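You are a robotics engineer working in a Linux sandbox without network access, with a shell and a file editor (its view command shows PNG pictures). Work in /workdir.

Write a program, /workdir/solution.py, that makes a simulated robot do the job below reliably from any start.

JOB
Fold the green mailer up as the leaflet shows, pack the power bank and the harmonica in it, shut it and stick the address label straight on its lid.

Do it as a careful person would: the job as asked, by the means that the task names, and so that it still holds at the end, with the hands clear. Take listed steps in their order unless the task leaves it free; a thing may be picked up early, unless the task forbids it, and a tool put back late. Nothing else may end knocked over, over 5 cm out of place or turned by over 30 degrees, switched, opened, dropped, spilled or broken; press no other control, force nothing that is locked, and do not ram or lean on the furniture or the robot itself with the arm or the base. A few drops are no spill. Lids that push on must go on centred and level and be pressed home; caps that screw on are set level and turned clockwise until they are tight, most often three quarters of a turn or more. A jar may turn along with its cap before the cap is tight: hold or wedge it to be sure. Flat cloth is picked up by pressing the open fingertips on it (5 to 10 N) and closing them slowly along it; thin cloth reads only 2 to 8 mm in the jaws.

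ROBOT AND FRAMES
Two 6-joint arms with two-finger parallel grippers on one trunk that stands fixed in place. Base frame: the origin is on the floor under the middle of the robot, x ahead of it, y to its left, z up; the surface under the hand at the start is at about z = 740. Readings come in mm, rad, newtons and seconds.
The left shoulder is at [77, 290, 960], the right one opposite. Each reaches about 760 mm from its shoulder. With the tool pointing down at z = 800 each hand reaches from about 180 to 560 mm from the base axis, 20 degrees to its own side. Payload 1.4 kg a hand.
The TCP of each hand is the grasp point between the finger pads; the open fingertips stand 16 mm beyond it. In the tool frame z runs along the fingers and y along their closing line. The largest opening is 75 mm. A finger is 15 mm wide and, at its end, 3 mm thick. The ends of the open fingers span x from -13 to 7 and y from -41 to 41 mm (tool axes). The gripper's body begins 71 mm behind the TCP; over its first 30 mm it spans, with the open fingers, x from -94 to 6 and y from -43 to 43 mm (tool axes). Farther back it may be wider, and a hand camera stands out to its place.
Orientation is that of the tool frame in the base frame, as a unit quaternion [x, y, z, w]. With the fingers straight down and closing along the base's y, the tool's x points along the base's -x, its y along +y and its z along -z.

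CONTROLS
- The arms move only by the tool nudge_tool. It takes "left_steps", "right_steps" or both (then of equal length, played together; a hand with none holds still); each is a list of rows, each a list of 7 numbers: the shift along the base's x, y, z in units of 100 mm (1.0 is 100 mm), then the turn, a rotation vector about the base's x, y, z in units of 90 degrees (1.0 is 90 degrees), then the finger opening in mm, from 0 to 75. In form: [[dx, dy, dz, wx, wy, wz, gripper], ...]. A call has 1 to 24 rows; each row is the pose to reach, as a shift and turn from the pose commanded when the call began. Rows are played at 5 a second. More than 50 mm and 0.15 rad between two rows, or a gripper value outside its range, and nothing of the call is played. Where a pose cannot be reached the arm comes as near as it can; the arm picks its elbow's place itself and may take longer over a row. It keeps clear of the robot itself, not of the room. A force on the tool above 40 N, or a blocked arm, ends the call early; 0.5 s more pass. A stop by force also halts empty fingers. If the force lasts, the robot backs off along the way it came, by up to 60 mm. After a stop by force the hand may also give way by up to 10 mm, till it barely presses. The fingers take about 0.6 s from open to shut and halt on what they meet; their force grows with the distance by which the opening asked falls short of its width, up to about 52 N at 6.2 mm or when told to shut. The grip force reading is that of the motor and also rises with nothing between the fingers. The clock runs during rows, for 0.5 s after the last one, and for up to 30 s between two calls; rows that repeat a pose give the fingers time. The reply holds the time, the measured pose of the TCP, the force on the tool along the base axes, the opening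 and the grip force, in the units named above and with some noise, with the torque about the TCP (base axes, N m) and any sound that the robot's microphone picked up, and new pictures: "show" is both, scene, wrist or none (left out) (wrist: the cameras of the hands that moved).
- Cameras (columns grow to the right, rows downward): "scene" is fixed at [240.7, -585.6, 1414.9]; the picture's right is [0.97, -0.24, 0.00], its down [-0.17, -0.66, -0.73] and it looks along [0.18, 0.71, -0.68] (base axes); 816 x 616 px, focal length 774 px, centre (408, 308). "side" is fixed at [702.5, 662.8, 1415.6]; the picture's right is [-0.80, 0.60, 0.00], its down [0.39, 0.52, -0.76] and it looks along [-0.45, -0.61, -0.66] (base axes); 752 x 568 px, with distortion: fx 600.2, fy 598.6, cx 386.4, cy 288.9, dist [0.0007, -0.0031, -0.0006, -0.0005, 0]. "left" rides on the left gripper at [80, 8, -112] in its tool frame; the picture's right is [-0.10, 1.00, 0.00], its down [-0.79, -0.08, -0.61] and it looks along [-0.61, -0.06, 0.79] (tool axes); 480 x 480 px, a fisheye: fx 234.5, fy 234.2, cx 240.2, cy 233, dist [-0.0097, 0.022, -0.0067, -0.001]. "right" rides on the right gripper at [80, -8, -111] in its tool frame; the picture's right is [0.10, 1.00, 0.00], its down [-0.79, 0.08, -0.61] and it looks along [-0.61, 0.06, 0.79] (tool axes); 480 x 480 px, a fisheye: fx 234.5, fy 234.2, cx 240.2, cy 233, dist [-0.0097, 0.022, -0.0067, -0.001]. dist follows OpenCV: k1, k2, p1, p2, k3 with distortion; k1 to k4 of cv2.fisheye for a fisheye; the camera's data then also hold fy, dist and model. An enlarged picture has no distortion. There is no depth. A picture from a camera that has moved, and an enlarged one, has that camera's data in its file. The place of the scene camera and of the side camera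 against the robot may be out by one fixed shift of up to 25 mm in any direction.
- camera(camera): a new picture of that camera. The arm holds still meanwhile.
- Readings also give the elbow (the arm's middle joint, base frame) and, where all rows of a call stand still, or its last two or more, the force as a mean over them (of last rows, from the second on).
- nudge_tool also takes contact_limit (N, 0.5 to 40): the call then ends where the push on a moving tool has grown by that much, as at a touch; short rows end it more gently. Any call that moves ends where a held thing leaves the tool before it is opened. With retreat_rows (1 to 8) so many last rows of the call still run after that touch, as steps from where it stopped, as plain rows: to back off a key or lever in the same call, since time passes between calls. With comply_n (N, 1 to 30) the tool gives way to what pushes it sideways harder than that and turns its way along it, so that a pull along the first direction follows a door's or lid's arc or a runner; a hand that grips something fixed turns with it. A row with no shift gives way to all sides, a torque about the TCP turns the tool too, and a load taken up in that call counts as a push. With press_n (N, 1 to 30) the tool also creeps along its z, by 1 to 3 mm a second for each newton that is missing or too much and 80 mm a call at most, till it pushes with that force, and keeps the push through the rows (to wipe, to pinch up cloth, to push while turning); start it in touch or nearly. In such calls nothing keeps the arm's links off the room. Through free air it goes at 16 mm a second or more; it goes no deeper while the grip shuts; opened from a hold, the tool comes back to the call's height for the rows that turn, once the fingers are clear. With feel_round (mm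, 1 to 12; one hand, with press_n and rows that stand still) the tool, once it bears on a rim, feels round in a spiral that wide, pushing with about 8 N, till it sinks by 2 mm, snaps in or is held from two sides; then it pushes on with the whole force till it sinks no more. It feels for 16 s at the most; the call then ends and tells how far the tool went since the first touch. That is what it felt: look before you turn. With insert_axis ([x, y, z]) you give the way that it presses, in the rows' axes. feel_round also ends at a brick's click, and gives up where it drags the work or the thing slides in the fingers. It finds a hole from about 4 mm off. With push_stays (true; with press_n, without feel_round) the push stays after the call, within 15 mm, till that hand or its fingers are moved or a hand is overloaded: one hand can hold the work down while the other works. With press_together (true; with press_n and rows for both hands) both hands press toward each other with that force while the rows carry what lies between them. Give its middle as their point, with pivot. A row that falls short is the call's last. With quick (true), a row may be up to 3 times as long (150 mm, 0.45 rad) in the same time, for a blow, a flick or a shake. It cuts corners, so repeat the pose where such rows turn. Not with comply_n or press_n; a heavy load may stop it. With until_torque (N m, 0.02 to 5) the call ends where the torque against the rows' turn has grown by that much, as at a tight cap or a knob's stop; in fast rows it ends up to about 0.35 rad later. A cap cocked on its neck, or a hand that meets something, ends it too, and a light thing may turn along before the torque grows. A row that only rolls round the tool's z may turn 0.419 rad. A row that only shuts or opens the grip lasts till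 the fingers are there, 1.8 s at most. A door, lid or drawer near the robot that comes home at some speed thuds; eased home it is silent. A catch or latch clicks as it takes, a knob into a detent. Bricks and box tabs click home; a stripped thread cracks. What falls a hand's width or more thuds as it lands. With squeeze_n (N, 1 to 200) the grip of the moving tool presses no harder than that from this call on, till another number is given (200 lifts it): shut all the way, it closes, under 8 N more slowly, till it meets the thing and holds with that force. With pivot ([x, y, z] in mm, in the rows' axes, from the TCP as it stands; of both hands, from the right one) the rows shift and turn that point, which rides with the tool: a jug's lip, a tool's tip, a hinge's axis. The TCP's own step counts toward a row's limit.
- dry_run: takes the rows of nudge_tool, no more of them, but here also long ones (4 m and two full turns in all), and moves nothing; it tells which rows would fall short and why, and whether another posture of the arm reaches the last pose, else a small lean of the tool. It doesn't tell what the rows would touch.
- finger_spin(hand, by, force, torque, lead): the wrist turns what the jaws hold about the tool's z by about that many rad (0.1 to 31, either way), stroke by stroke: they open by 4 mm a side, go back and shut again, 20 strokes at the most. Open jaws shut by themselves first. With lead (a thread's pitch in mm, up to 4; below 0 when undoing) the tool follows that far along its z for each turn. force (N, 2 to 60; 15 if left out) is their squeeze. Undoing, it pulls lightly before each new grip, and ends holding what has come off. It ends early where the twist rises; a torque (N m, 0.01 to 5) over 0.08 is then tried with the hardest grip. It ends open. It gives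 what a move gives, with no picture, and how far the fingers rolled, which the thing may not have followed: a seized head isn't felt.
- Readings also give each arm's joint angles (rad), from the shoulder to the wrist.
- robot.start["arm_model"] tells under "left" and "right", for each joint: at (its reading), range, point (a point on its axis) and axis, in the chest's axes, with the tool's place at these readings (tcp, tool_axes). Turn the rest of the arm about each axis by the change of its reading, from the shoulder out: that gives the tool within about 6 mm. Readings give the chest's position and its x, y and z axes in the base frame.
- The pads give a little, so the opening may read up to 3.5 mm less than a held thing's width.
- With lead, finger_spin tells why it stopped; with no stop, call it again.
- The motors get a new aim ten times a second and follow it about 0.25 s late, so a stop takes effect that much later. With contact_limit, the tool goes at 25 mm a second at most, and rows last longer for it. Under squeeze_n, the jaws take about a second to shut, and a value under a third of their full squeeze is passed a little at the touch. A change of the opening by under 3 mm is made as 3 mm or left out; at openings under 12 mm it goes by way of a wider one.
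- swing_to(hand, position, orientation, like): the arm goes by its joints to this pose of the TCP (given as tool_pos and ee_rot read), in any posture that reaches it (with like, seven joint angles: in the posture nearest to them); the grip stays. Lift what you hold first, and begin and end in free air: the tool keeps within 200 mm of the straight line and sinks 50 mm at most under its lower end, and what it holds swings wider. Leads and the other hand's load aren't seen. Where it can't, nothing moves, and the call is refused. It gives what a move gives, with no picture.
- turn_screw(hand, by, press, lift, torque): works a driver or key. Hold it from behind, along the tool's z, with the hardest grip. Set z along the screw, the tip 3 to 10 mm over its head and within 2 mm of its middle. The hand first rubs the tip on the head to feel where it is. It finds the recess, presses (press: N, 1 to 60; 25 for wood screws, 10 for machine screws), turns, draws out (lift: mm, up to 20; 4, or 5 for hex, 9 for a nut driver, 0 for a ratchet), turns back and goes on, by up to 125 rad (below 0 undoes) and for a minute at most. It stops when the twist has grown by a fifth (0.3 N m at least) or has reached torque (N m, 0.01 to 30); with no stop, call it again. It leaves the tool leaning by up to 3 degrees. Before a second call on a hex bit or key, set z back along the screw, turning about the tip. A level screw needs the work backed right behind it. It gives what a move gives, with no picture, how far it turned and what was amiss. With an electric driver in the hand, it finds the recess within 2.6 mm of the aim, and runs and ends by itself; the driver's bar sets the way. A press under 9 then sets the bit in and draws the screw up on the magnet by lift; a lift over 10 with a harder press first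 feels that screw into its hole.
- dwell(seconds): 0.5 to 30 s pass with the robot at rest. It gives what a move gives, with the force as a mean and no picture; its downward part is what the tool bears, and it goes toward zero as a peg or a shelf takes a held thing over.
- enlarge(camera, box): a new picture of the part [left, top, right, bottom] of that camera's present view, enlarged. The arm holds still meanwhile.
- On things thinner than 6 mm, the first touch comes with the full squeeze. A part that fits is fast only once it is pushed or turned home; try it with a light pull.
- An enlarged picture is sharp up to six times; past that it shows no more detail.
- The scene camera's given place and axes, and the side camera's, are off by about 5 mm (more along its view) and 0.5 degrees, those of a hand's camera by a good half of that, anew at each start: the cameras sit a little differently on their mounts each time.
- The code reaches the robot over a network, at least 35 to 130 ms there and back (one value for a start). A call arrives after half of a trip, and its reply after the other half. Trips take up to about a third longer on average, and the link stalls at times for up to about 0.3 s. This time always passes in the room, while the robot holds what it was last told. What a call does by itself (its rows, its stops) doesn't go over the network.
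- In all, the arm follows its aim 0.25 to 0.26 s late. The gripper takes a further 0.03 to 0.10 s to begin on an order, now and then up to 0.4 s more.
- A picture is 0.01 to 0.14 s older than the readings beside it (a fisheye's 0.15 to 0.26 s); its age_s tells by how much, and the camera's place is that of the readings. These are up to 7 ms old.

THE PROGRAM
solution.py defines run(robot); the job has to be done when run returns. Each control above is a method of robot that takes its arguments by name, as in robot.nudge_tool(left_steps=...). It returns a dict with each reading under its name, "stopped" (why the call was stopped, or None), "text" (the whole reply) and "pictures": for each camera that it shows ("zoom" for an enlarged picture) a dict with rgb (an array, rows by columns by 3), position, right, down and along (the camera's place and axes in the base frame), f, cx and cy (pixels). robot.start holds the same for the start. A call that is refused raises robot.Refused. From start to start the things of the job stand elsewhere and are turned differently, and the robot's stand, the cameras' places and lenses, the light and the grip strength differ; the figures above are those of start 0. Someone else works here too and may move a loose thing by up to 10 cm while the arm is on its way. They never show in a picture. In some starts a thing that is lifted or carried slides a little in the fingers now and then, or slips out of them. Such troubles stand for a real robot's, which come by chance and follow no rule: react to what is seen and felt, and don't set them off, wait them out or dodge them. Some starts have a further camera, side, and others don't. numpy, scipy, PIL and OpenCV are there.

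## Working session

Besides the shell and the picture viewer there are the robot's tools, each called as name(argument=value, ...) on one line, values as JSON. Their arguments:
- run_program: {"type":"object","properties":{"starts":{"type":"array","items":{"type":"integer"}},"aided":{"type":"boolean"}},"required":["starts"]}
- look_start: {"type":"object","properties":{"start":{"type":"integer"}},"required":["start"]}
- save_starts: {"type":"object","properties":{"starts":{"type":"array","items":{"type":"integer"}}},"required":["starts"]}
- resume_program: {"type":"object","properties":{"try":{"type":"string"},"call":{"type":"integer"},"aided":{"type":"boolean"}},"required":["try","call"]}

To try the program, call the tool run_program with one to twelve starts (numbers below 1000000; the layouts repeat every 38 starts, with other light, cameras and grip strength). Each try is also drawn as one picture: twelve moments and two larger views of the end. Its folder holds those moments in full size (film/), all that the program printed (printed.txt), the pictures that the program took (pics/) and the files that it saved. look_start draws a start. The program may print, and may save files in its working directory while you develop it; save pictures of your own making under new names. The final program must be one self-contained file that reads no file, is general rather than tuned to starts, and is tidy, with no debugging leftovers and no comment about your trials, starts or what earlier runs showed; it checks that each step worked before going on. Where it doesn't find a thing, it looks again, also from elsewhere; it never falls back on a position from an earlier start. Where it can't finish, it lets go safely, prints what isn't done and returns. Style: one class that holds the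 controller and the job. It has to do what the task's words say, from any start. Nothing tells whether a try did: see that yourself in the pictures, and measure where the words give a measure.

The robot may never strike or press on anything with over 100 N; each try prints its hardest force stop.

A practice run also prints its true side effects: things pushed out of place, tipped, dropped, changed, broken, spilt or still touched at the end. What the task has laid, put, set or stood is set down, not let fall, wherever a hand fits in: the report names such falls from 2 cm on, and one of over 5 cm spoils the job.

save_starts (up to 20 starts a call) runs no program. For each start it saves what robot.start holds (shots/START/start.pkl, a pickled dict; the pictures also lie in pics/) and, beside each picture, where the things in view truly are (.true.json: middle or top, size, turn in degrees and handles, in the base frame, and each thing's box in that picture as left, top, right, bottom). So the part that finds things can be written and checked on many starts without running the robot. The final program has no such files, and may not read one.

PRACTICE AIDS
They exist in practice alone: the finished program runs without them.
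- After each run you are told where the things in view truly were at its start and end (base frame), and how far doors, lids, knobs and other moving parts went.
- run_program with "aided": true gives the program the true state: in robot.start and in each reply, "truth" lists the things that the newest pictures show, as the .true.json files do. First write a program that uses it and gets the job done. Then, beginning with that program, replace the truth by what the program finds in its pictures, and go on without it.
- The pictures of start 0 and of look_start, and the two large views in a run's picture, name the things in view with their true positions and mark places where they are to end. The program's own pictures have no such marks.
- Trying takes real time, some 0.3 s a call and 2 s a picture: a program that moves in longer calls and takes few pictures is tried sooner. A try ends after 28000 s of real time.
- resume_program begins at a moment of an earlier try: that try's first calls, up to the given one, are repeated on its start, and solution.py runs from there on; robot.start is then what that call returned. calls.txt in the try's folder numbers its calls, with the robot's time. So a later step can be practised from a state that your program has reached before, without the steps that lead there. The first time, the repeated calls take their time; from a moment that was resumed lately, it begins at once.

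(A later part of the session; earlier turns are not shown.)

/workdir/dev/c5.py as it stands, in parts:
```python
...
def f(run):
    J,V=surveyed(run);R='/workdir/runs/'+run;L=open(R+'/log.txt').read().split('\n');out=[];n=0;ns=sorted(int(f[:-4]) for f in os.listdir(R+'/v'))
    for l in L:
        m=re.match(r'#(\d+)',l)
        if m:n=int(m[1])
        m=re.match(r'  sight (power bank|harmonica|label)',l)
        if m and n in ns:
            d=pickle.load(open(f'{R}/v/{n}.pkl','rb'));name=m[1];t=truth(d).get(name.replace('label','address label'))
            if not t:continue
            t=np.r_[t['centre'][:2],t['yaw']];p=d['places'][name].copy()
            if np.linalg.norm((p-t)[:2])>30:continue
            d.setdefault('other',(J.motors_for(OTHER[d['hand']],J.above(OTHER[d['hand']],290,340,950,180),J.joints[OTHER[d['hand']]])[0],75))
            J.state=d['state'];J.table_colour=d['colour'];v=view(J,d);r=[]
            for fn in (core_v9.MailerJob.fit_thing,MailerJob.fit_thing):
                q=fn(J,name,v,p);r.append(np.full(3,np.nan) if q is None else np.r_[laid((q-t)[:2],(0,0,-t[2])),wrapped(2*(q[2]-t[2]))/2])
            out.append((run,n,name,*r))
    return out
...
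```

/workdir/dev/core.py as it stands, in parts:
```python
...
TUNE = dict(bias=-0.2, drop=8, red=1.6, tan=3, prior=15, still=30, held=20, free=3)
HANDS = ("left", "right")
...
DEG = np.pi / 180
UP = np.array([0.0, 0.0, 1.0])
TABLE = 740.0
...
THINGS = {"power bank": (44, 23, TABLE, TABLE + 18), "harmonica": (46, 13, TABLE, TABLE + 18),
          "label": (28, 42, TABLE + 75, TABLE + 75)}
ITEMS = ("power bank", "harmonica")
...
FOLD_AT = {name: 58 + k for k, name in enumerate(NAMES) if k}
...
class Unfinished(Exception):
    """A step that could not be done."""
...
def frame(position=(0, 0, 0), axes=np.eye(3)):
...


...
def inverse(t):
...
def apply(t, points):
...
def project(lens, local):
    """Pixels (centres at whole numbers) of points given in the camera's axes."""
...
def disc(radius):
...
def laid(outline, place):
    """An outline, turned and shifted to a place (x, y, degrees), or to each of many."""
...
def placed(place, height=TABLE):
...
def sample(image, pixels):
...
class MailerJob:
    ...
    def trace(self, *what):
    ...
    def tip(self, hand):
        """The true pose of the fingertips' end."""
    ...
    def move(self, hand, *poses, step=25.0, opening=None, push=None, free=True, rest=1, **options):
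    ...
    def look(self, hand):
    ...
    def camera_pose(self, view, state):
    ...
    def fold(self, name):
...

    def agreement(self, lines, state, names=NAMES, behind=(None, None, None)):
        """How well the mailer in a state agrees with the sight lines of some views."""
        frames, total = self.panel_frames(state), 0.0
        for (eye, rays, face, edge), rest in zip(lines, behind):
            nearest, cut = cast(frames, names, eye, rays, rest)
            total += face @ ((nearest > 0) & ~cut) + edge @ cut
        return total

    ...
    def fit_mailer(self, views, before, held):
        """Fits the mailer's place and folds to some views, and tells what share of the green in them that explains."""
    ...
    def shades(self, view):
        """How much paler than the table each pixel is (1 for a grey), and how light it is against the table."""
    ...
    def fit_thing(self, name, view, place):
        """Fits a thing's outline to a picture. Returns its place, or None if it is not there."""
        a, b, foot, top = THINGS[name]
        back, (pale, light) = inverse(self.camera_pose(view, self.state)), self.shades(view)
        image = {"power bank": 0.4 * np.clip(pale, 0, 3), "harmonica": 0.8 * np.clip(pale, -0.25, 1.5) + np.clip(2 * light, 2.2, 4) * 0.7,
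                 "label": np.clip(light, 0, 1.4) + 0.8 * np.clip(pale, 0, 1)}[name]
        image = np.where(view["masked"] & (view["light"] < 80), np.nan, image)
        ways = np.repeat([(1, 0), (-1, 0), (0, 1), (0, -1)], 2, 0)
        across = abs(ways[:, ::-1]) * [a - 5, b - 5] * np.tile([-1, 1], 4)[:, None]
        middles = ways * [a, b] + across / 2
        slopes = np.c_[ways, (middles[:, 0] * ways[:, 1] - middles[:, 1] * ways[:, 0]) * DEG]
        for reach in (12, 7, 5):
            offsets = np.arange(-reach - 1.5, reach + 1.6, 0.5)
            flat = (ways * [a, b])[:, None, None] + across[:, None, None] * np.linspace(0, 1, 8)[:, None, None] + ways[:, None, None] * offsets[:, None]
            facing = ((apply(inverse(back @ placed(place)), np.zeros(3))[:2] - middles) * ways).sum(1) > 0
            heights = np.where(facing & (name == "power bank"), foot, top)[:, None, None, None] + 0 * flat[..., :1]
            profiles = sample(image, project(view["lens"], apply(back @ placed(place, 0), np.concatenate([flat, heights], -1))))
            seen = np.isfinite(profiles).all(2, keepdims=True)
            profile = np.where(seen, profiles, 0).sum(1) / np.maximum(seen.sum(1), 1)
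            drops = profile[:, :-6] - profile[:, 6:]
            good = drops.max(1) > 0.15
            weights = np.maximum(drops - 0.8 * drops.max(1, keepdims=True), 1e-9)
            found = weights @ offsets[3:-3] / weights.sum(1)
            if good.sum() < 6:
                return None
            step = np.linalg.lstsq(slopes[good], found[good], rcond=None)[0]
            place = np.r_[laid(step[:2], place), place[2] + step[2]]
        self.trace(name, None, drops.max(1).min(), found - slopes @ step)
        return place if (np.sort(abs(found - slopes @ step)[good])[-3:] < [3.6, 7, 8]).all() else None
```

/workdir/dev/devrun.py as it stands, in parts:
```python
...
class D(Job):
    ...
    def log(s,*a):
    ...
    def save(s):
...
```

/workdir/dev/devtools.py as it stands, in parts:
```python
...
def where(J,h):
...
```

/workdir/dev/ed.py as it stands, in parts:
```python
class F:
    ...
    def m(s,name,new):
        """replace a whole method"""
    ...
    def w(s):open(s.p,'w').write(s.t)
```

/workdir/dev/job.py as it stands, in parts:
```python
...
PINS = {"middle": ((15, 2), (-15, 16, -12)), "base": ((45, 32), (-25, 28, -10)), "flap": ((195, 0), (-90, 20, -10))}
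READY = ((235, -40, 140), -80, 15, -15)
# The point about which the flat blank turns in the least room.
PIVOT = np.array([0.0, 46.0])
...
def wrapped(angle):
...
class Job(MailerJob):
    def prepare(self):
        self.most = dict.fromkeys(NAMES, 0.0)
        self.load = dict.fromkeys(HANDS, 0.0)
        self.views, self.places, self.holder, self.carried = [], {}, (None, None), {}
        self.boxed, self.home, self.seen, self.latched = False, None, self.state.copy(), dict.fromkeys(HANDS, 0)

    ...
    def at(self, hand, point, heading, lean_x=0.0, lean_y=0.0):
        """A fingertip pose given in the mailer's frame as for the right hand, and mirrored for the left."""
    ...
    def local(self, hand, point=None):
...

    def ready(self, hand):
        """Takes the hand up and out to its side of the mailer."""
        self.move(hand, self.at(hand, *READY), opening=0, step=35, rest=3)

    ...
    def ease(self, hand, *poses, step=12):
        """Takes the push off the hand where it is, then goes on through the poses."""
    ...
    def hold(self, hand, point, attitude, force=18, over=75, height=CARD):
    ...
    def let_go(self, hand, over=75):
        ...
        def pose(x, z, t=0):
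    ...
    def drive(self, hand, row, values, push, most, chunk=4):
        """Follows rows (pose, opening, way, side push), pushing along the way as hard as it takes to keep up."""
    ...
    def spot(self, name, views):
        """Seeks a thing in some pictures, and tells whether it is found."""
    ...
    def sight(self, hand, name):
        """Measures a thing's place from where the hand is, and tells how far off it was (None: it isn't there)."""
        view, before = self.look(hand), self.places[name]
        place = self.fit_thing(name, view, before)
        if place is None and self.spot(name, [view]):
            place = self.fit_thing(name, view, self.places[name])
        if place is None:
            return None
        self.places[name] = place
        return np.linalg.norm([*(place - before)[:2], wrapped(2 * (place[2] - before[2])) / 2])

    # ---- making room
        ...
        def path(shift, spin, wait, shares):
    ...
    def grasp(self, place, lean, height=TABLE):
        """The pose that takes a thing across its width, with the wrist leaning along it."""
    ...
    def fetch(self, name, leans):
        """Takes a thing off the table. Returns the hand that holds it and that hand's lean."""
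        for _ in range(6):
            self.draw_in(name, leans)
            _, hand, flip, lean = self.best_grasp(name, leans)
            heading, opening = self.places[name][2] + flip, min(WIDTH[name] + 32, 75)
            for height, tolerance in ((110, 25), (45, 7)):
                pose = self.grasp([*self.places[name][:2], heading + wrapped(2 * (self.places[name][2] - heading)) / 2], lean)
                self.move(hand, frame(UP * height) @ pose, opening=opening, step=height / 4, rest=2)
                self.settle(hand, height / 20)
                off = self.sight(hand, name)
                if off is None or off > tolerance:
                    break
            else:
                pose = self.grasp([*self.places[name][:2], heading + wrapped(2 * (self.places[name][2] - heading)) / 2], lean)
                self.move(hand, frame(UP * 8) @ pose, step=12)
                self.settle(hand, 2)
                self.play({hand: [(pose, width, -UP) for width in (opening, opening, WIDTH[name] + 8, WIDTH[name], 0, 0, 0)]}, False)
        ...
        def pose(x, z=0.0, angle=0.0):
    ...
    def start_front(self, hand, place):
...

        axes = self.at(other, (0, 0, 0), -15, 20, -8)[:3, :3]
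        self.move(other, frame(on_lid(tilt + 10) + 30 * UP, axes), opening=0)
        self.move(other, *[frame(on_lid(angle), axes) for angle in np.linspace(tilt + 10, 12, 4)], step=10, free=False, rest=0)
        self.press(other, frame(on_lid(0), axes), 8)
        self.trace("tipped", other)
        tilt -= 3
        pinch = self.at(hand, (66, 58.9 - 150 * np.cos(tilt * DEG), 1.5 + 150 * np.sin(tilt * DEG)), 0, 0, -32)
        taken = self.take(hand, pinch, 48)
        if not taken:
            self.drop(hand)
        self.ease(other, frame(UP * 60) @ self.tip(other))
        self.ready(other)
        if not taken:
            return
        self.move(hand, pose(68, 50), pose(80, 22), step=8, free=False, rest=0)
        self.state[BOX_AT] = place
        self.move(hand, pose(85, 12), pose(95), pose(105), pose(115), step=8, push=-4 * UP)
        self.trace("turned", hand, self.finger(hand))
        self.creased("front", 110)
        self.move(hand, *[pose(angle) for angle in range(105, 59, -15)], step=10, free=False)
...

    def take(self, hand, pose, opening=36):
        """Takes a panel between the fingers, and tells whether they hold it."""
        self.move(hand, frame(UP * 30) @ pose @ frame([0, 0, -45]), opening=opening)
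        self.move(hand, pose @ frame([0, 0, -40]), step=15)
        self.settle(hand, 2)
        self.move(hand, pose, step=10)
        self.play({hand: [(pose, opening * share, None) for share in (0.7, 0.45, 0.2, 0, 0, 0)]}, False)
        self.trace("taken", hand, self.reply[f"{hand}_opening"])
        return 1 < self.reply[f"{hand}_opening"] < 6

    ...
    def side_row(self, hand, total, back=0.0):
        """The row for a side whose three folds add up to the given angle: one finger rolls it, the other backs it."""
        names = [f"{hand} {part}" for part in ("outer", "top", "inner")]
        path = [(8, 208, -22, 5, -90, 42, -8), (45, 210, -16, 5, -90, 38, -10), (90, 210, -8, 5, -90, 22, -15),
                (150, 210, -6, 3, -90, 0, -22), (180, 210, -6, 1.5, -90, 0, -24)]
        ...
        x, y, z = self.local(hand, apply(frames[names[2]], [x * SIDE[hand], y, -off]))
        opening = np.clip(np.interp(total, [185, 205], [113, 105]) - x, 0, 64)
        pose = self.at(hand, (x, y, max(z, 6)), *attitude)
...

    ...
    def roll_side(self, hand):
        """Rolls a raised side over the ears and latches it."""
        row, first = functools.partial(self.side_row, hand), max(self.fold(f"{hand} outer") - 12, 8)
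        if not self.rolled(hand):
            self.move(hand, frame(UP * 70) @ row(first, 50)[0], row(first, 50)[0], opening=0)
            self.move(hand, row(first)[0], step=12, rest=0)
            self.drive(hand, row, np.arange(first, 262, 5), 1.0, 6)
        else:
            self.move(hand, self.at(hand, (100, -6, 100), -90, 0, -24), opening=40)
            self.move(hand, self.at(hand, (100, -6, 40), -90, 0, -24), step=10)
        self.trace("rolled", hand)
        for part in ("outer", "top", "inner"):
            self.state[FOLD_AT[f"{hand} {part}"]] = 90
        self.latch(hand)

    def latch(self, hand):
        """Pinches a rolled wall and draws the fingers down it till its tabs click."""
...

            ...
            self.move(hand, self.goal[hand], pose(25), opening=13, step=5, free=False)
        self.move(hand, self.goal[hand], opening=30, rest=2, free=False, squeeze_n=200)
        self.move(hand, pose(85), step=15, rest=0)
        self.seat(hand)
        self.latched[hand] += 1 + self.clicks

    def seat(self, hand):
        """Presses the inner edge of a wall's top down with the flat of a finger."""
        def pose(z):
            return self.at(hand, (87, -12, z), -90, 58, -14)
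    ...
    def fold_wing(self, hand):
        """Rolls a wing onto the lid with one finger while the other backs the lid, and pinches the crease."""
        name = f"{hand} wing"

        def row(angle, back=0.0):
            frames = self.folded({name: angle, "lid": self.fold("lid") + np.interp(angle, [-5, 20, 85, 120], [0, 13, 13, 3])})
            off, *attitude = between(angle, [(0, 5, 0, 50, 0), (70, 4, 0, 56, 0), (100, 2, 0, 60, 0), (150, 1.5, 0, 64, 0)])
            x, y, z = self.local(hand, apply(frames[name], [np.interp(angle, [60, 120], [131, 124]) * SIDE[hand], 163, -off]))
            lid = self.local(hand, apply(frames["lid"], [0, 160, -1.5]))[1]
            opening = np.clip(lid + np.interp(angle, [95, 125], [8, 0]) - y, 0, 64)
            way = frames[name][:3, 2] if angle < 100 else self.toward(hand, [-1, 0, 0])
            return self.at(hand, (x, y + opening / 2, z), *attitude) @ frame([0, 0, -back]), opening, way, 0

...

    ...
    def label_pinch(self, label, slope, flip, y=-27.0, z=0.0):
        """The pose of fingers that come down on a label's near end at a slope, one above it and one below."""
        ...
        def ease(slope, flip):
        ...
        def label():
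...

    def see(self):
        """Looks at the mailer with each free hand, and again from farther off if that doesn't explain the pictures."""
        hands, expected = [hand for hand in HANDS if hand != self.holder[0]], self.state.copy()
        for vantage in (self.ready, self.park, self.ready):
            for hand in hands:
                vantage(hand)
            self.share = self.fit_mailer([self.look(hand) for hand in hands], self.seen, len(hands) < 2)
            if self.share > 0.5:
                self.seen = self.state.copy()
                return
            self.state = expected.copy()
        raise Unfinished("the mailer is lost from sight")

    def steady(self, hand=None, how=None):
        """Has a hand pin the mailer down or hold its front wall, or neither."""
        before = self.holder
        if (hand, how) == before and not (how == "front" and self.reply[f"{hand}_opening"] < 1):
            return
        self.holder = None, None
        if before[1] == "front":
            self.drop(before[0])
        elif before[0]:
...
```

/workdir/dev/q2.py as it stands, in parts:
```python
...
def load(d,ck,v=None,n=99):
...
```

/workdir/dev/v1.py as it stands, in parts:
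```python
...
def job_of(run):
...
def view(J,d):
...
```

```bash
cd /workdir/dev; export OMP_NUM_THREADS=1 OPENBLAS_NUM_THREADS=1; time python3 v2.py 066_start77,066_start79,066_start81,066_start86,066_start90,066_start103,066_start108,066_start84 "held=20" | cut -c1-330
```

```text
held=20
77 med [ 1.4 -1.4 -0.0] rms [0.7 1.0 0.2] max [1.7 1.9 0.4] pts 140 q 0.95 bad4 49 big 1 [(593, Lwing, (47, 90))]
79 med [15.2 -1.5 -0.0] rms [0.8 0.9 0.1] max [2.4 1.8 0.3] pts 153 q 0.89 bad4 39 big 1 [(627, Lwing, (48, 60))]
81 med [6.4 1.6 0.3] rms [0.7 1.3 0.2] max [1.7 2.7 0.5] pts 135 q 0.81 bad4 27 big 1 [(616, Lwing, (46, 92))]
86 med [-14.4  -2.7   0.0] rms [1.2 0.7 0.2] max [2.3 1.9 0.4] pts 157 q 0.89 bad4 27 big 0 []
90 med [-3.4  1.7  0.0] rms [0.9 1.0 0.2] max [2.3 2.2 0.5] pts 140 q 0.73 bad4 39 big 0 []
103 med [-3.8 -1.1  0.1] rms [0.8 1.2 0.2] max [1.7 2.3 0.4] pts 144 q 0.80 bad4 51 big 0 []
108 med [-3.7 -1.8 -0.4] rms [1.2 1.2 0.2] max [3.6 2.4 0.4] pts 124 q 0.76 bad4 62 big 0 []
84 med [3.5 1.5 0.1] rms [0.7 4.1 0.2] max [ 1.4 20.9  0.7] pts 139 q 0.90 bad4 125 big 52 [(552, Rinner, (63, 35)), (552, Rtop, (31, 60)), (602, Ltop, (19, 93)), (602, Louter, (44, 90)), (602, Rwing, (21, -1)), (602, Router, (31, 13)), (672, Lwing, (112, 94))]
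real	1m46.715s
user	3m17.942s
sys	0m0.689s
```

```bash
cd /workdir/dev; export OMP_NUM_THREADS=1 OPENBLAS_NUM_THREADS=1; python3 v4.py 066_start77 562 593; cp ../view/a.png /tmp/a1.png; python3 v4.py 066_start81 563 616 618; python3 -c "
from PIL import Image
a=Image.open('/tmp/a1.png');b=Image.open('/workdir/view/a.png');c=Image.new('RGB',(max(a.width,b.width),a.height+b.height));c.paste(a,(0,0));c.paste(b,(0,a.height));c.save('/workdir/view/a.png')"
```

```text
562 1.0s 0.97 start [-8.0  8.0  5.0] err [ 1.0 -3.0 -0.0] {'right inner': (90, 86), 'left inner': (90, 86)}
593 0.6s 0.95 start [-2.0 -1.0  1.0] err [ 0.0 -3.0 -0.0] {'right inner': (90, 86), 'left top': (89, 94), 'left wing': (47, 90)}
563 0.3s 0.96 start [ 8.0 -0.0 -0.0] err [6.0 0.0 0.0] {'left top': (88, 93)}
616 1.0s 0.95 start [8.0 4.0 0.0] err [8.0 2.0 0.0] {'left wing': (46, 92), 'left top': (88, 93)}
```

View /workdir/view/a.png

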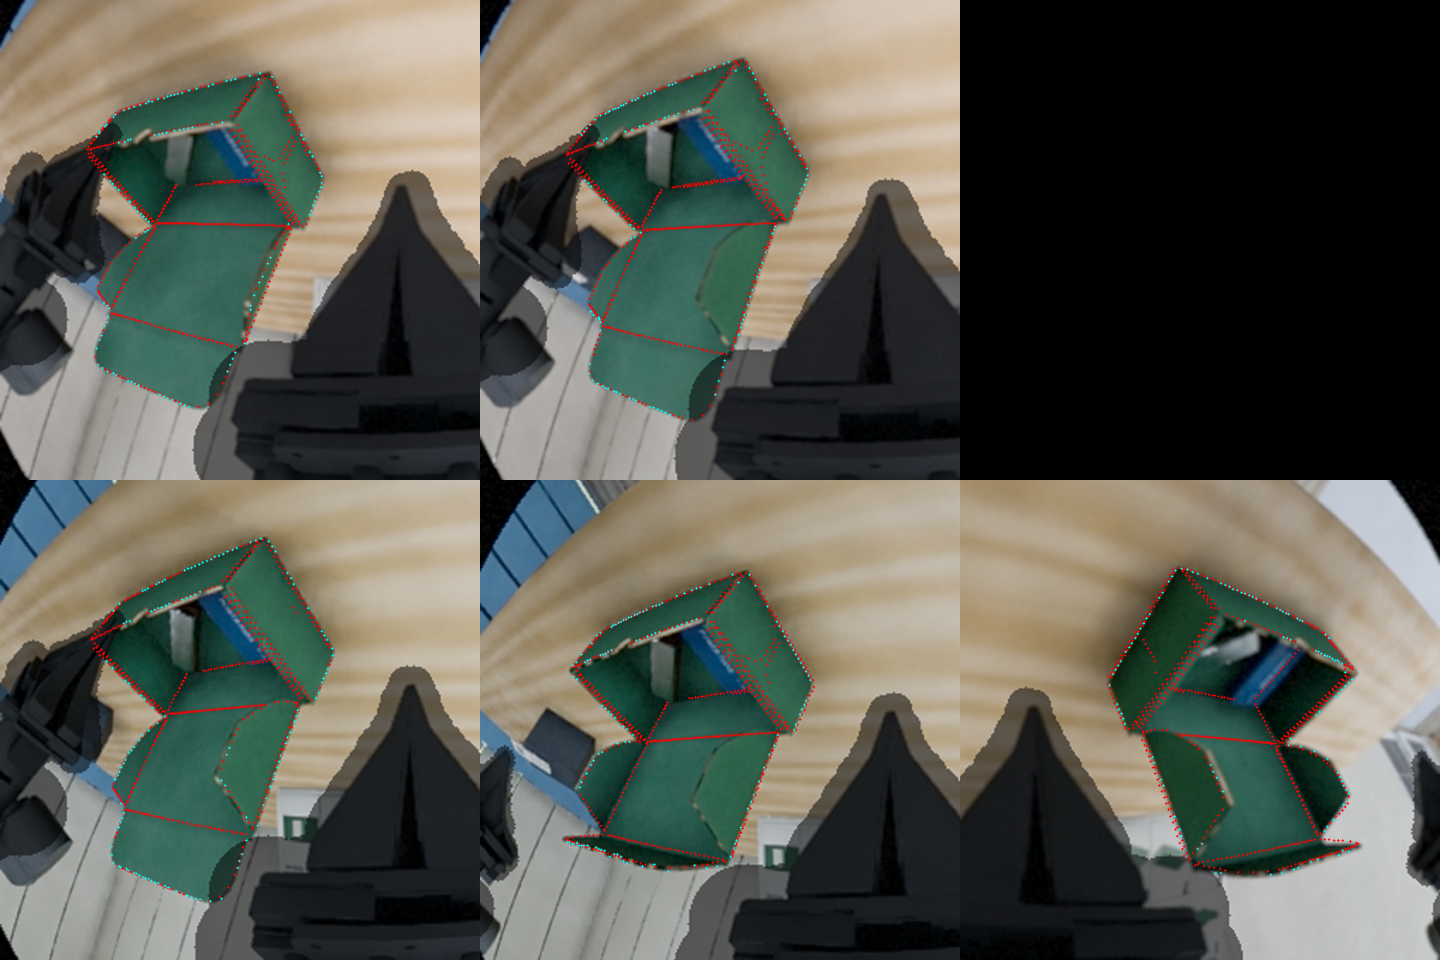

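```bash
cd /workdir/dev; export OMP_NUM_THREADS=1; cat > /tmp/e2.py <<'E'
import sys;sys.path.insert(0,'/workdir/dev')
from v1 import *
out=[]
for run,n in(('066_start77',593),('066_start81',615),('066_start79',627)):
    d=pickle.load(open(f'/workdir/runs/{run}/v/{n}.pkl','rb'));J=job_of('/workdir/runs/'+run);J.state=d['state'];v=view(J,d)
    red,green,blue=cv2.split(cv2.GaussianBlur(np.float32(v['rgb']),(0,0),.7))
    ridge=cv2.morphologyEx(red,cv2.MORPH_TOPHAT,disc(3))*(red>.9*blue)*(cv2.blur(v['card'],(7,7))>.3)
    e1=np.clip((ridge-6)/25,0,1)
    r=np.log((red+6)/(green+6));ridge=np.minimum(cv2.morphologyEx(r,cv2.MORPH_TOPHAT,disc(3))/.2,cv2.morphologyEx(red,cv2.MORPH_TOPHAT,disc(3))/12)*(red>.72*blue)*(cv2.blur(v['card'],(7,7))>.3)
    e2=np.clip((ridge-.35)/.8,0,1)
    sl=np.s_[130:400,120:330];out.append(np.hstack([v['rgb'][sl][...,::-1]]+[np.uint8(255*np.dstack([e[sl]]*3)) for e in(e1,e2)]))
cv2.imwrite('/workdir/view/a.png',cv2.resize(np.vstack(out),None,fx=1.4,fy=1.4))
E
python3 /tmp/e2.py
```

```text
(no output)
```

View /workdir/view/a.png

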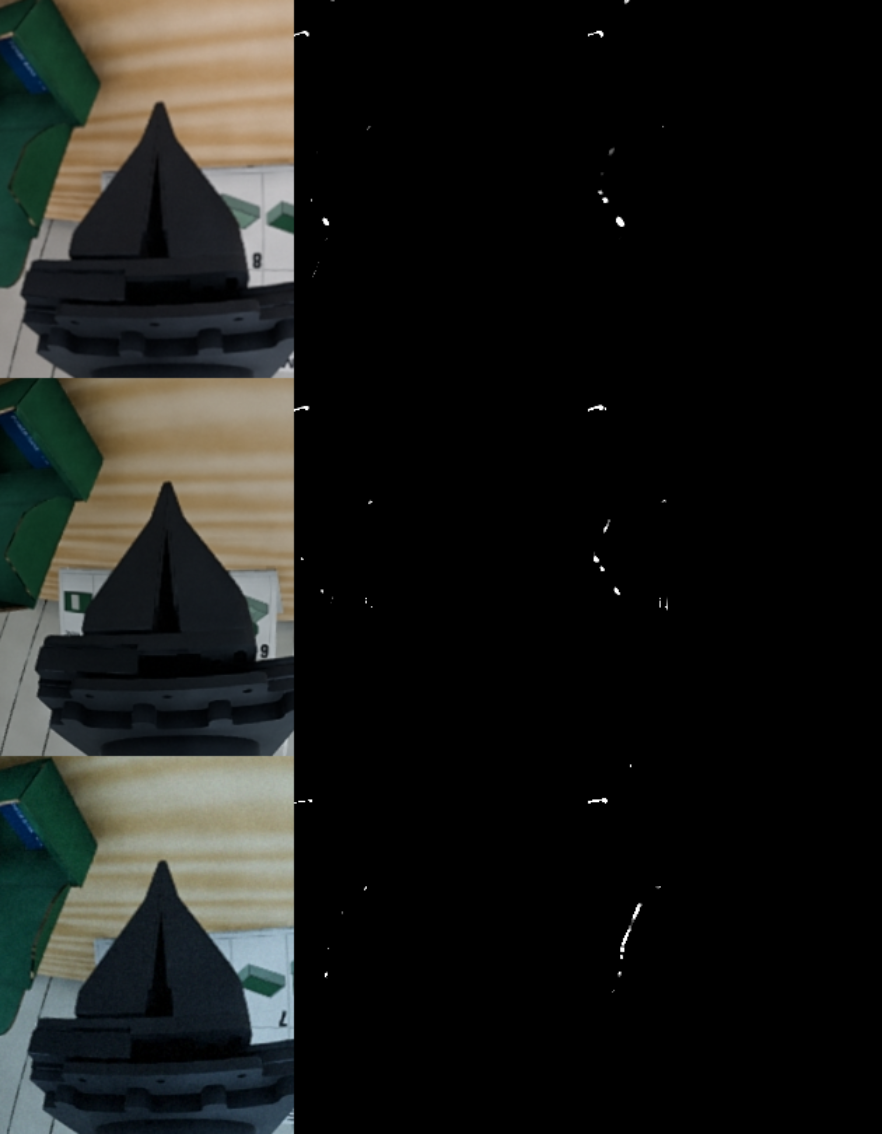

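```bash
cd /workdir/dev; export OMP_NUM_THREADS=1 OPENBLAS_NUM_THREADS=1; cat > /tmp/e1.py <<'E'
import sys;sys.path.insert(0,'/workdir/dev')
from ed import F
c=F('core.py')
c.r("""        ridge = cv2.morphologyEx(red, cv2.MORPH_TOPHAT, disc(3)) * (red > 0.9 * blue) * (cv2.blur(view["card"], (7, 7)) > 0.3)
        edge = cv2.GaussianBlur(cv2.dilate(np.clip((ridge - 6) / 25, 0, 1), disc(1)), (0, 0), 0.7)
""","""        bright, warm = (cv2.morphologyEx(image, cv2.MORPH_TOPHAT, disc(3)) for image in (red, np.log((red + 6) / (green + 6))))
        ridge = np.maximum((bright - 6) / 25 * (red > 0.9 * blue), np.minimum(warm / TUNE["warm"] - 0.5, bright / 6 - 0.3) * (red > 0.72 * blue))
        edge = cv2.GaussianBlur(cv2.dilate(np.clip(ridge, 0, 1) * (cv2.blur(view["card"], (7, 7)) > 0.3), disc(1)), (0, 0), 0.7)
""")
c.r("""        return camera[:3, 3], np.float32(rays), weight * (face * (1 - edge))[chosen], weight * TUNE["tan"] * edge[chosen]
""","""        face = face * (1 - edge)
        return camera[:3, 3], np.float32(rays), weight * face[chosen], weight * (TUNE["tan"] * edge + TUNE["dim"] * np.maximum(face, 0))[chosen]
""")
c.r("held=20, free=3)","held=20, free=3, warm=0.2, dim=0.6)")
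c.w()
E
python3 /tmp/e1.py; R=066_start77,066_start79,066_start81,066_start108,063_start4,064_start72;  time python3 v2.py $R "warm=99,dim=0" "warm=0.2,dim=0" "warm=0.2,dim=0.6" "warm=0.3,dim=0.4" | cut -c1-250
```

```text
warm=99,dim=0
77 med [ 1.4 -1.4 -0.0] rms [0.7 1.0 0.2] max [1.7 1.9 0.4] pts 140 q 0.95 bad4 49 big 1 [(593, Lwing, (47, 90))]
79 med [15.2 -1.5 -0.0] rms [0.8 0.9 0.1] max [2.4 1.8 0.3] pts 153 q 0.89 bad4 39 big 1 [(627, Lwing, (48, 60))]
81 med [6.4 1.6 0.3] rms [0.7 1.3 0.2] max [1.7 2.7 0.5] pts 135 q 0.81 bad4 27 big 1 [(616, Lwing, (46, 92))]
108 med [-3.7 -1.8 -0.4] rms [1.2 1.2 0.2] max [3.6 2.4 0.4] pts 124 q 0.76 bad4 62 big 0 []
4 med [ 0.6  1.7 -0.2] rms [1.4 1.8 0.3] max [3.8 6.4 0.8] pts 131 q 0.89 bad4 91 big 24 [(319, Lfrontear, (-2, -39)), (348, Lbackear, (17, -28)), (502, Ltop, (100, 84)), (561, Rfrontear, (79, 90))]
72 med [ 1.1  1.5 -0.3] rms [0.8 1.2 0.2] max [2.6 3.5 0.4] pts 130 q 0.80 bad4 69 big 2 [(325, Rtop, (11, 0)), (720, Lwing, (46, 93))]
warm=0.2,dim=0
77 med [ 1.4 -1.4 -0.1] rms [0.7 1.0 0.2] max [1.7 2.0 0.3] pts 141 q 0.95 bad4 49 big 0 []
79 med [15.1 -1.5 -0.0] rms [0.9 1.0 0.2] max [2.5 2.0 0.4] pts 153 q 0.89 bad4 38 big 1 [(320, Rtop, (11, 0))]
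81 med [6.4 1.5 0.3] rms [0.7 1.3 0.2] max [1.8 2.8 0.4] pts 135 q 0.82 bad4 26 big 0 []
108 med [-3.8 -1.7 -0.4] rms [1.2 1.2 0.2] max [3.6 2.8 0.4] pts 126 q 0.77 bad4 60 big 0 []
4 med [ 0.4  1.9 -0.2] rms [1.4 1.7 0.3] max [3.7 6.1 0.8] pts 133 q 0.90 bad4 97 big 20 [(319, Lfrontear, (-1, -39)), (348, Lbackear, (17, -28)), (508, Linner, (8, 95)), (561, Rfrontear, (79, 90))]
72 med [ 1.1  1.5 -0.3] rms [0.8 1.2 0.2] max [2.7 3.8 0.4] pts 130 q 0.81 bad4 67 big 1 [(325, Rtop, (11, 0))]
warm=0.2,dim=0.6
77 med [ 1.4 -1.5 -0.0] rms [0.7 1.0 0.2] max [1.7 2.0 0.4] pts 141 q 0.95 bad4 49 big 0 []
79 med [15.2 -1.5 -0.0] rms [0.8 0.9 0.2] max [2.4 1.8 0.3] pts 152 q 0.89 bad4 39 big 2 [(320, Rtop, (11, 0)), (371, Rfrontear, (78, 89))]
81 med [6.5 1.5 0.3] rms [0.7 1.3 0.2] max [1.7 2.8 0.5] pts 134 q 0.83 bad4 28 big 0 []
108 med [-3.7 -1.8 -0.4] rms [1.2 1.3 0.2] max [3.2 3.1 0.5] pts 127 q 0.77 bad4 59 big 0 []
4 med [ 0.4  1.8 -0.2] rms [1.4 1.7 0.3] max [3.7 5.8 0.8] pts 131 q 0.91 bad4 99 big 30 [(319, Lfrontear, (-1, -39)), (348, Lbackear, (17, -28)), (502, Ltop, (98, 84)), (561, Rfrontear, (79, 90)), (821, Router, (78, 89))]
72 med [ 1.1  1.4 -0.3] rms [0.8 1.2 0.2] max [2.4 3.9 0.4] pts 130 q 0.81 bad4 61 big 0 []
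warm=0.3,dim=0.4
77 med [ 1.4 -1.4 -0.1] rms [0.7 1.0 0.2] max [1.8 2.1 0.3] pts 140 q 0.95 bad4 49 big 0 []
79 med [15.2 -1.5 -0.0] rms [0.8 0.9 0.1] max [2.4 2.0 0.3] pts 154 q 0.89 bad4 37 big 2 [(320, Rtop, (11, 0)), (371, Rfrontear, (78, 89))]
81 med [6.4 1.5 0.3] rms [0.7 1.3 0.2] max [1.7 2.9 0.4] pts 135 q 0.82 bad4 28 big 0 []
108 med [-3.7 -1.7 -0.4] rms [1.2 1.2 0.2] max [3.4 2.7 0.4] pts 126 q 0.77 bad4 59 big 0 []
4 med [ 0.4  1.8 -0.2] rms [1.4 1.7 0.3] max [3.6 5.8 0.9] pts 131 q 0.91 bad4 84 big 20 [(319, Lfrontear, (0, -39)), (348, Lbackear, (17, -28)), (502, Ltop, (98, 84)), (561, Rfrontear, (79, 90))]
72 med [ 1.0  1.5 -0.3] rms [0.9 1.2 0.2] max [2.6 3.9 0.4] pts 130 q 0.81 bad4 63 big 0 []
real	5m11.285s
user	10m1.286s
sys	0m0.800s
```

```bash
cd /workdir/dev; export OMP_NUM_THREADS=1 OPENBLAS_NUM_THREADS=1; cat > /tmp/e1.py <<'E'
import sys;sys.path.insert(0,'/workdir/dev')
from ed import F
c=F('core.py')
c.r("warm=0.2, dim=0.6)","warm=0.22, dim=0.3)")
c.r("behind=(None, None, None)):","behind=itertools.repeat(None)):")
c.r('''        """Fits a thing's outline to a picture. Returns its place, or None if it is not there."""
        a, b, foot, top = THINGS[name]
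        back, (pale, light) = inverse(self.camera_pose(view, self.state)), self.shades(view)
''','''        """Fits a thing's outline to a picture. Returns its place and how high it seems to stand, or None if it is not there."""
        a, b, foot, top = THINGS[name]
        camera, (pale, light), rise = self.camera_pose(view, self.state), self.shades(view), 0.0
''')
c.r('''        slopes = np.c_[ways, (middles[:, 0] * ways[:, 1] - middles[:, 1] * ways[:, 0]) * DEG]
        for reach in (12, 7, 5):
''','''        for reach in (12, 7, 5):
            to_camera = inverse(camera) @ placed(place, rise)
            eye = inverse(to_camera)[:3, 3]
            beyond = ((middles - eye[:2]) * ways).sum(1)
            slopes = np.c_[ways, (middles[:, 0] * ways[:, 1] - middles[:, 1] * ways[:, 0]) * DEG, beyond / (eye[2] - top)]
''')
c.r('''            facing = ((apply(inverse(back @ placed(place)), np.zeros(3))[:2] - middles) * ways).sum(1) > 0
            heights = np.where(facing & (name == "power bank"), foot, top)[:, None, None, None] + 0 * flat[..., :1]
            profiles = sample(image, project(view["lens"], apply(back @ placed(place, 0), np.concatenate([flat, heights], -1))))
''','''            heights = np.where((beyond < 0) & (name == "power bank"), foot, top)[:, None, None, None] + 0 * flat[..., :1]
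            profiles = sample(image, project(view["lens"], apply(to_camera, np.concatenate([flat, heights], -1))))
''')
c.r('''            step = np.linalg.lstsq(slopes[good], found[good], rcond=None)[0]
            place = np.r_[laid(step[:2], place), place[2] + step[2]]
        self.trace(name, None, drops.max(1).min(), found - slopes @ step)
        return place if (''','''            stiff = 0.35 if name in ITEMS else 9
            step = np.linalg.lstsq(np.vstack([slopes[good], (0, 0, 0, stiff)]), np.r_[found[good], -stiff * rise], rcond=None)[0]
            place, rise = np.r_[laid(step[:2], place), place[2] + step[2]], rise + step[3]
        self.trace(name, None, drops.max(1).min(), found - slopes @ step, rise)
        return (place, rise) if (''')
c.w()
j=F('job.py')
j.r('''        place = self.fit_thing(name, view, before)
        if place is None and self.spot(name, [view]):
            place = self.fit_thing(name, view, self.places[name])
        if place is None:
            return None
        self.places[name] = place
        return np.linalg.norm([*(place - before)[:2], wrapped(2 * (place[2] - before[2])) / 2])
''','''        found = self.fit_thing(name, view, before) or self.spot(name, [view]) and self.fit_thing(name, view, self.places[name])
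        if not found:
            return None
        self.places[name], self.rise = found
        return np.linalg.norm([*(found[0] - before)[:2], wrapped(2 * (found[0][2] - before[2])) / 2])
''')
j.r('''                pose = self.grasp([*self.places[name][:2], heading + wrapped(2 * (self.places[name][2] - heading)) / 2], lean)
                self.move(hand, frame(UP * 8) @ pose, step=12)
''','''                pose = self.grasp([*self.places[name][:2], heading + wrapped(2 * (self.places[name][2] - heading)) / 2], lean, TABLE + self.rise)
                self.move(hand, frame(UP * 8) @ pose, step=12)
''')
j.r("        self.load = dict.fromkeys(HANDS, 0.0)\n        self.views,","        self.load, self.rise = dict.fromkeys(HANDS, 0.0), 0.0\n        self.views,")
# start_front
j.r('''        taken = self.take(hand, pinch, 48)
''','''        taken = self.take(hand, pinch, 48, 13)
''')
j.r('''        if not taken:
            return
        self.move(hand, pose(68, 50)''','''        if not taken:
            self.hold(hand, (45, -15), PINS["middle"][1], 8, over=110)
            return self.let_go(hand)
        self.move(hand, pose(68, 50)''')
j.r("    def take(self, hand, pose, opening=36):","    def take(self, hand, pose, opening=36, thickest=8):")
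j.r('''        return 1 < self.reply[f"{hand}_opening"] < 6''','''        return 1 < self.reply[f"{hand}_opening"] < thickest''')
# side
j.r("opening = np.clip(np.interp(total, [185, 205], [113, 105]) - x, 0, 64)","opening = np.clip(np.interp(total, [200, 220], [118, 105]) - x, 0, 72)")
j.r('''            self.drive(hand, row, np.arange(first, 262, 5), 1.0, 6)
''','''            push, behind = self.drive(hand, row, np.arange(first, 262, 5), 1.0, 6)
            if behind > 22:
                self.ease(hand, frame(UP * 40) @ self.tip(hand))
                return self.unroll(hand)
''')
j.r('''        self.trace("rolled", hand)
        for part in ("outer", "top", "inner"):
            self.state[FOLD_AT[f"{hand} {part}"]] = 90
        self.latch(hand)
''','''        self.trace("rolled", hand)
        self.state[parts] = 90
        self.latch(hand)
''')
j.r('''                return self.unroll(hand)
''','''                self.state[parts] = 48, 50, 10
                return
''')
j.r('''        row, first = functools.partial(self.side_row, hand), max(self.fold(f"{hand} outer") - 12, 8)
''','''        row, first = functools.partial(self.side_row, hand), max(self.fold(f"{hand} outer") - 12, 8)
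        parts = [FOLD_AT[f"{hand} {part}"] for part in ("outer", "top", "inner")]
''')
j.r('''        self.move(hand, self.goal[hand], opening=30, rest=2, free=False, squeeze_n=200)
        self.move(hand, pose(85), step=15, rest=0)
        self.seat(hand)
        self.latched[hand] += 1 + self.clicks
''','''        self.latched[hand] += 1 + self.clicks
        self.move(hand, self.goal[hand], opening=30, rest=2, free=False, squeeze_n=200)
        self.move(hand, pose(85), step=15, rest=0)
        self.seat(hand)
''')
# wing
j.r("np.interp(angle, [-5, 20, 85, 120], [0, 13, 13, 3])})","np.interp(angle, [-5, 15, 55, 85], [0, lean, lean, 0])})")
j.r('''            lid = self.local(hand, apply(frames["lid"], [0, 160, -1.5]))[1]
            opening = np.clip(lid + np.interp(angle, [95, 125], [8, 0]) - y, 0, 64)
''','''            lid = self.local(hand, apply(frames["lid"], [0, 160, -1.5]))[1]
            opening = np.clip(lid + np.interp(angle, [105, 135], [12, 0]) - y, 0, 68)
''')
j.r('''        name = f"{hand} wing"

        def row(angle, back=0.0):''','''        name = f"{hand} wing"
        lean = 11 * (self.fold(name) < 20)

        def row(angle, back=0.0):''')
j.m('see','''
    def see(self):
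        """Looks at the mailer with each free hand, and again from elsewhere if it is not as expected."""
        hands, expected, views = [hand for hand in HANDS if hand != self.holder[0]], self.state.copy(), []
        vantage = self.ready
        for _ in range(3):
            for hand in hands:
                vantage(hand)
            views, self.state = views[-len(hands):] + [self.look(hand) for hand in hands], expected.copy()
            self.share = self.fit_mailer(views, self.seen, len(hands) < 2)
            if self.share < 0.5:
                vantage, self.state = self.ready if vantage == self.park else self.park, expected.copy()
            elif vantage == self.ready and len(views) == len(hands) and abs(self.state - expected).max() > 18:
                vantage = functools.partial(self.ready, vantage=NEARER)
            else:
                self.seen = self.state.copy()
                for hand in hands if vantage != self.ready else ():
                    self.ready(hand)
                return
        raise Unfinished("the mailer is lost from sight")
''')
j.r('''    def ready(self, hand):
        """Takes the hand up and out to its side of the mailer."""
        self.move(hand, self.at(hand, *READY),''','''    def ready(self, hand, vantage=READY):
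        """Takes the hand up and out to its side of the mailer."""
        self.move(hand, self.at(hand, *vantage),''')
j.r("READY = ((235, -40, 140), -80, 15, -15)\n","# Where a hand waits and looks at the mailer, and where it takes a second look.\nREADY, NEARER = ((235, -40, 140), -80, 15, -15), ((145, -70, 185), -80, 10, -15)\n")
j.w()
E
python3 /tmp/e1.py; sed -i 's/q=fn(J,name,v,p);/q=fn(J,name,v,p);z=q[1] if isinstance(q,tuple) else 0;q=q[0] if isinstance(q,tuple) else q;/; s/wrapped(2\*(q\[2\]-t\[2\]))\/2\])/wrapped(2*(q[2]-t[2]))\/2,z])/; s/np.full(3,np.nan)/np.full(4,np.nan)/; s/\[6,4,3\]/[16,12,3,9]/' c5.py; head -12 c1.py | cut -c1-200; python3 c5.py 066_start77 066_start79 066_start81 066_start84 066_start87 066_start90 066_start103 066_start108 066_start86 066_start95 | cut -c1-150 | head -30
```

```text
"""offline survey: rebuilds the estimate from the saved survey looks and charts"""
import sys,glob,os,time
from job import *
from devtools import *
from s1 import things
def surveyed(run):
    run='/workdir/runs/'+run;ck=sorted(glob.glob(run+'/ck_*.pkl'))[0]
    class Rb: start=None;Refused=Exception
    J=restore(Job,Rb,ck);ns=sorted(int(f[:-4]) for f in os.listdir(run+'/v'))
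    D=[pickle.load(open(f'{run}/v/{n}.pkl','rb')) for n in ns[:9]]
    J.state=D[-1]['state'].copy() if 'state' in D[-1] else J.state
    V=[]
power bank 156 none 2 rms [6.7 3.6 0.4 0.0] max [18.1 14.1  1.5  0.0]
power bank 156 none 2 rms [6.0 3.7 0.4 3.4] max [15.6 14.5  1.6  7.8]
harmonica 110 none 3 rms [5.7 4.4 0.6 0.0] max [17.0  9.7  1.9  0.0]
harmonica 110 none 0 rms [5.4 4.3 0.7 2.5] max [16.1  9.8  2.0 10.3]
label 18 none 1 rms [4.2 3.9 0.7 0.0] max [7.3 9.7 2.0 0.0]
label 18 none 1 rms [4.2 3.9 0.7 0.0] max [7.3 9.7 2.0 0.1]
064_start47 530 power bank [nan nan nan nan] [nan nan nan nan]
064_start69 544 harmonica [-7.0  2.0 -0.2  0.0] [ 6.6  3.7  1.4 10.3]
064_start72 30 power bank [  2.5 -12.7   0.5   0.0] [  2.4 -14.5   0.1   2.6]
064_start72 32 power bank [nan nan nan nan] [nan nan nan nan]
066_start103 652 label [nan nan nan nan] [nan nan nan nan]
066_start82 42 harmonica [17.0 -3.7 -0.7  0.0] [16.1 -3.5 -1.0 -6.2]
066_start86 24 power bank [-5.0 13.4  0.9  0.0] [-5.2 13.4  1.0 -0.0]
066_start86 26 power bank [-5.3 14.1  0.9  0.0] [-5.0 14.0  0.9 -0.9]
```

```bash
cd /workdir/dev; export OMP_NUM_THREADS=1 OPENBLAS_NUM_THREADS=1; cat > /tmp/e1.py <<'E'
import sys;sys.path.insert(0,'/workdir/dev')
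from ed import F
j=F('job.py')
j.r("lean, TABLE + self.rise)","lean, TABLE + min(self.rise, 0))")
j.r('''        self.obstacles["feeder"] = (placed(self.places["label"]) @ frame([0, 29, 30]), np.array([68, 78, 53.0]))

''','''
''')
j.r('''        if score > 0.4:
            self.places[name] = place
''','''        if score > 0.4:
            self.places[name] = place
            if name == "label":
                self.obstacles["feeder"] = (placed(place) @ frame([0, 29, 30]), np.array([68, 78, 53.0]))
''')
j.r("pose[2, 3] + 14:","pose[2, 3] + (24 if self.boxed else 14):")
j.r('''        feeder = self.obstacles.pop("feeder")
        try:
            self.move(hand, frame(UP * 25) @ self.label_pinch(label(), slope, flip, z=1) @ frame([0, 0, -60]), opening=38, rest=2)
            self.sight(hand, "label")
''','''        self.move(hand, frame(UP * 25) @ self.label_pinch(label(), slope, flip, z=1) @ frame([0, 0, -60]), opening=38, rest=2)
        self.sight(hand, "label")
        feeder = self.obstacles.pop("feeder")
        try:
''')
j.w()
E
python3 /tmp/e1.py; cat m2.py | cut -c1-220; cat ../view/lay.txt | cut -c1-170 | sed -n '13p;17,22p;24,26p;29p;31p;36,37p'
```

```text
# whole flow in the mock, on a real survey
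from s2 import *
import sys,inspect,mock
class M(Job):
    play=mock.Mock.play;folded=mock.Mock.folded;at=mock.Mock.at;tip=mock.Mock.tip
    def settle(s,*a):pass
    def see(s):[s.ready(h) for h in HANDS if h!=s.holder[0]]
    def lift(s,*a):Job.lift(s,*a);return a[5]
    def take(s,*a):Job.take(s,*a);return True
    def holds(s,*a):return True
    def look(s,h):return 0
    def find_blank(s,v):return True
    def absorb(s,*a):return 99
    def sight(s,*a):return 0
    def follow(s,h):pass
    def trace(s,t,h,*a):
        s.clicks=2
        if t in('STEP','TROUBLE'):print(t,*a) if t!='STEP' else 0;pass
s=int(sys.argv[1]);J=load(f'/workdir/runs/062_start{s}/ck_survey.pkl');V=J.views;J.prepare();J.obstacles={};J.views=[v for v in V if v["fitted"]];J.chart(V)
J.__class__=M;J.reply={"left_opening":3,"right_opening":3,"left_grip_force":0,"right_grip_force":0,"t":0};J.seen={};J.poses={};J.survey=lambda:0
class R:
    def dwell(s,**k):pass
J.robot=R();J.run()
12  398  -62 -106 |  519  297   15 |  402  256    0 |  498 -347  -93 |
16  316   17 -111 |  451  346 -127 |  301  292    7 |  550 -247  -59 |
17  410   15 -107 |  380  327   -2 |  496  319  -50 |  563 -273  -89 |
18  287 -328   53 |  445   79 -107 |  309   44 -133 |  none |
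19  410    7 -126 |  397  281   18 |  605  251 -163 |  656 -240 -111 |
20  432   22  -67 |  460  340  -17 |  291  290  119 |  391 -357  -71 |
21  437 -100  -67 |  540  217  142 |  415  219   67 |  627 -462 -102 |
23  476  -82   -3 |  409  312   -5 |  462  234   19 |  406 -373  -94 |
24  278   89  -83 |  395  451 -150 |  267  461 -173 |  511 -294 -115 |
25  450 -162  -63 |  611  157 -101 |  475  153  178 |  631 -493  -63 |
28  442  -14  -89 |  601  233  -97 |  452  264 -114 |  607 -338 -122 |
30  457 -163 -139 |  616  155  137 |  435  134  149 |  470 -540  -63 |
35  412  -83 -125 |  342  285  167 |  500  279   84 |  494 -435  -77 |
36  451  -82  -69 |  585  243 -139 |  491  238   94 |  612 -290  -61 |
```

```bash
cd /workdir/dev; export OMP_NUM_THREADS=1 OPENBLAS_NUM_THREADS=1; ls ../runs | grep 062 | tr '\n' ' '; sed -i 's/    def follow(s,h):pass/    def follow(s,h):pass\n    def evidence(s,*a):return np.ones(GRID.shape[:2])/' m2.py; (time python3 m2.py 25 | cut -c1-260 | tail -22) 2>&1; cat ../solution.py
```

```text
062_start0 062_start13 062_start18 062_start24 062_start31 062_start32 062_start33 062_start4 Traceback (most recent call last):
  File "/workdir/dev/m2.py", line 20, in <module>
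    s=int(sys.argv[1]);J=load(f'/workdir/runs/062_start{s}/ck_survey.pkl');V=J.views;J.prepare();J.obstacles={};J.views=[v for v in V if v["fitted"]];J.chart(V)
                         ~~~~^^^^^^^^^^^^^^^^^^^^^^^^^^^^^^^^^^^^^^^^^^^^^
  File "/workdir/dev/s2.py", line 7, in load
    J=restore(Job,Rb,path)
  File "/workdir/dev/devtools.py", line 16, in restore
    n,d=pickle.load(open(path,'rb'));J=cls.__new__(cls);J.__dict__.update(d);J.robot=Counter(robot,n);return J
                    ~~~~^^^^^^^^^^^
FileNotFoundError: [Errno 2] No such file or directory: '/workdir/runs/062_start25/ck_survey.pkl'

real	0m0.338s
user	0m0.313s
sys	0m0.028s
import sys
sys.path.insert(0,'/workdir/dev')
import devrun
def run(robot):devrun.go(robot,'see')
```

```bash
cd /workdir/dev; export OMP_NUM_THREADS=1 OPENBLAS_NUM_THREADS=1; (timeout 500 python3 m2.py 24 > /tmp/m24.txt 2>&1 &  timeout 500 python3 m2.py 33 > /tmp/m33.txt 2>&1; wait); for s in 24 33; do grep -E "TROUBLE|Error|Stopped|The mailer|reach|File" /tmp/m$s.txt | cut -c1-200 | tail -8; wc -l /tmp/m$s.txt; done
```

```text
  start_front:621 reach -4 ('r',[66,-45,31])
The mailer is folded, packed, shut and labelled.
37 /tmp/m24.txt
  calibrate:249 reach -9 ('l',[-40,10,130])
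The mailer is folded, packed, shut and labelled.
38 /tmp/m33.txt
```

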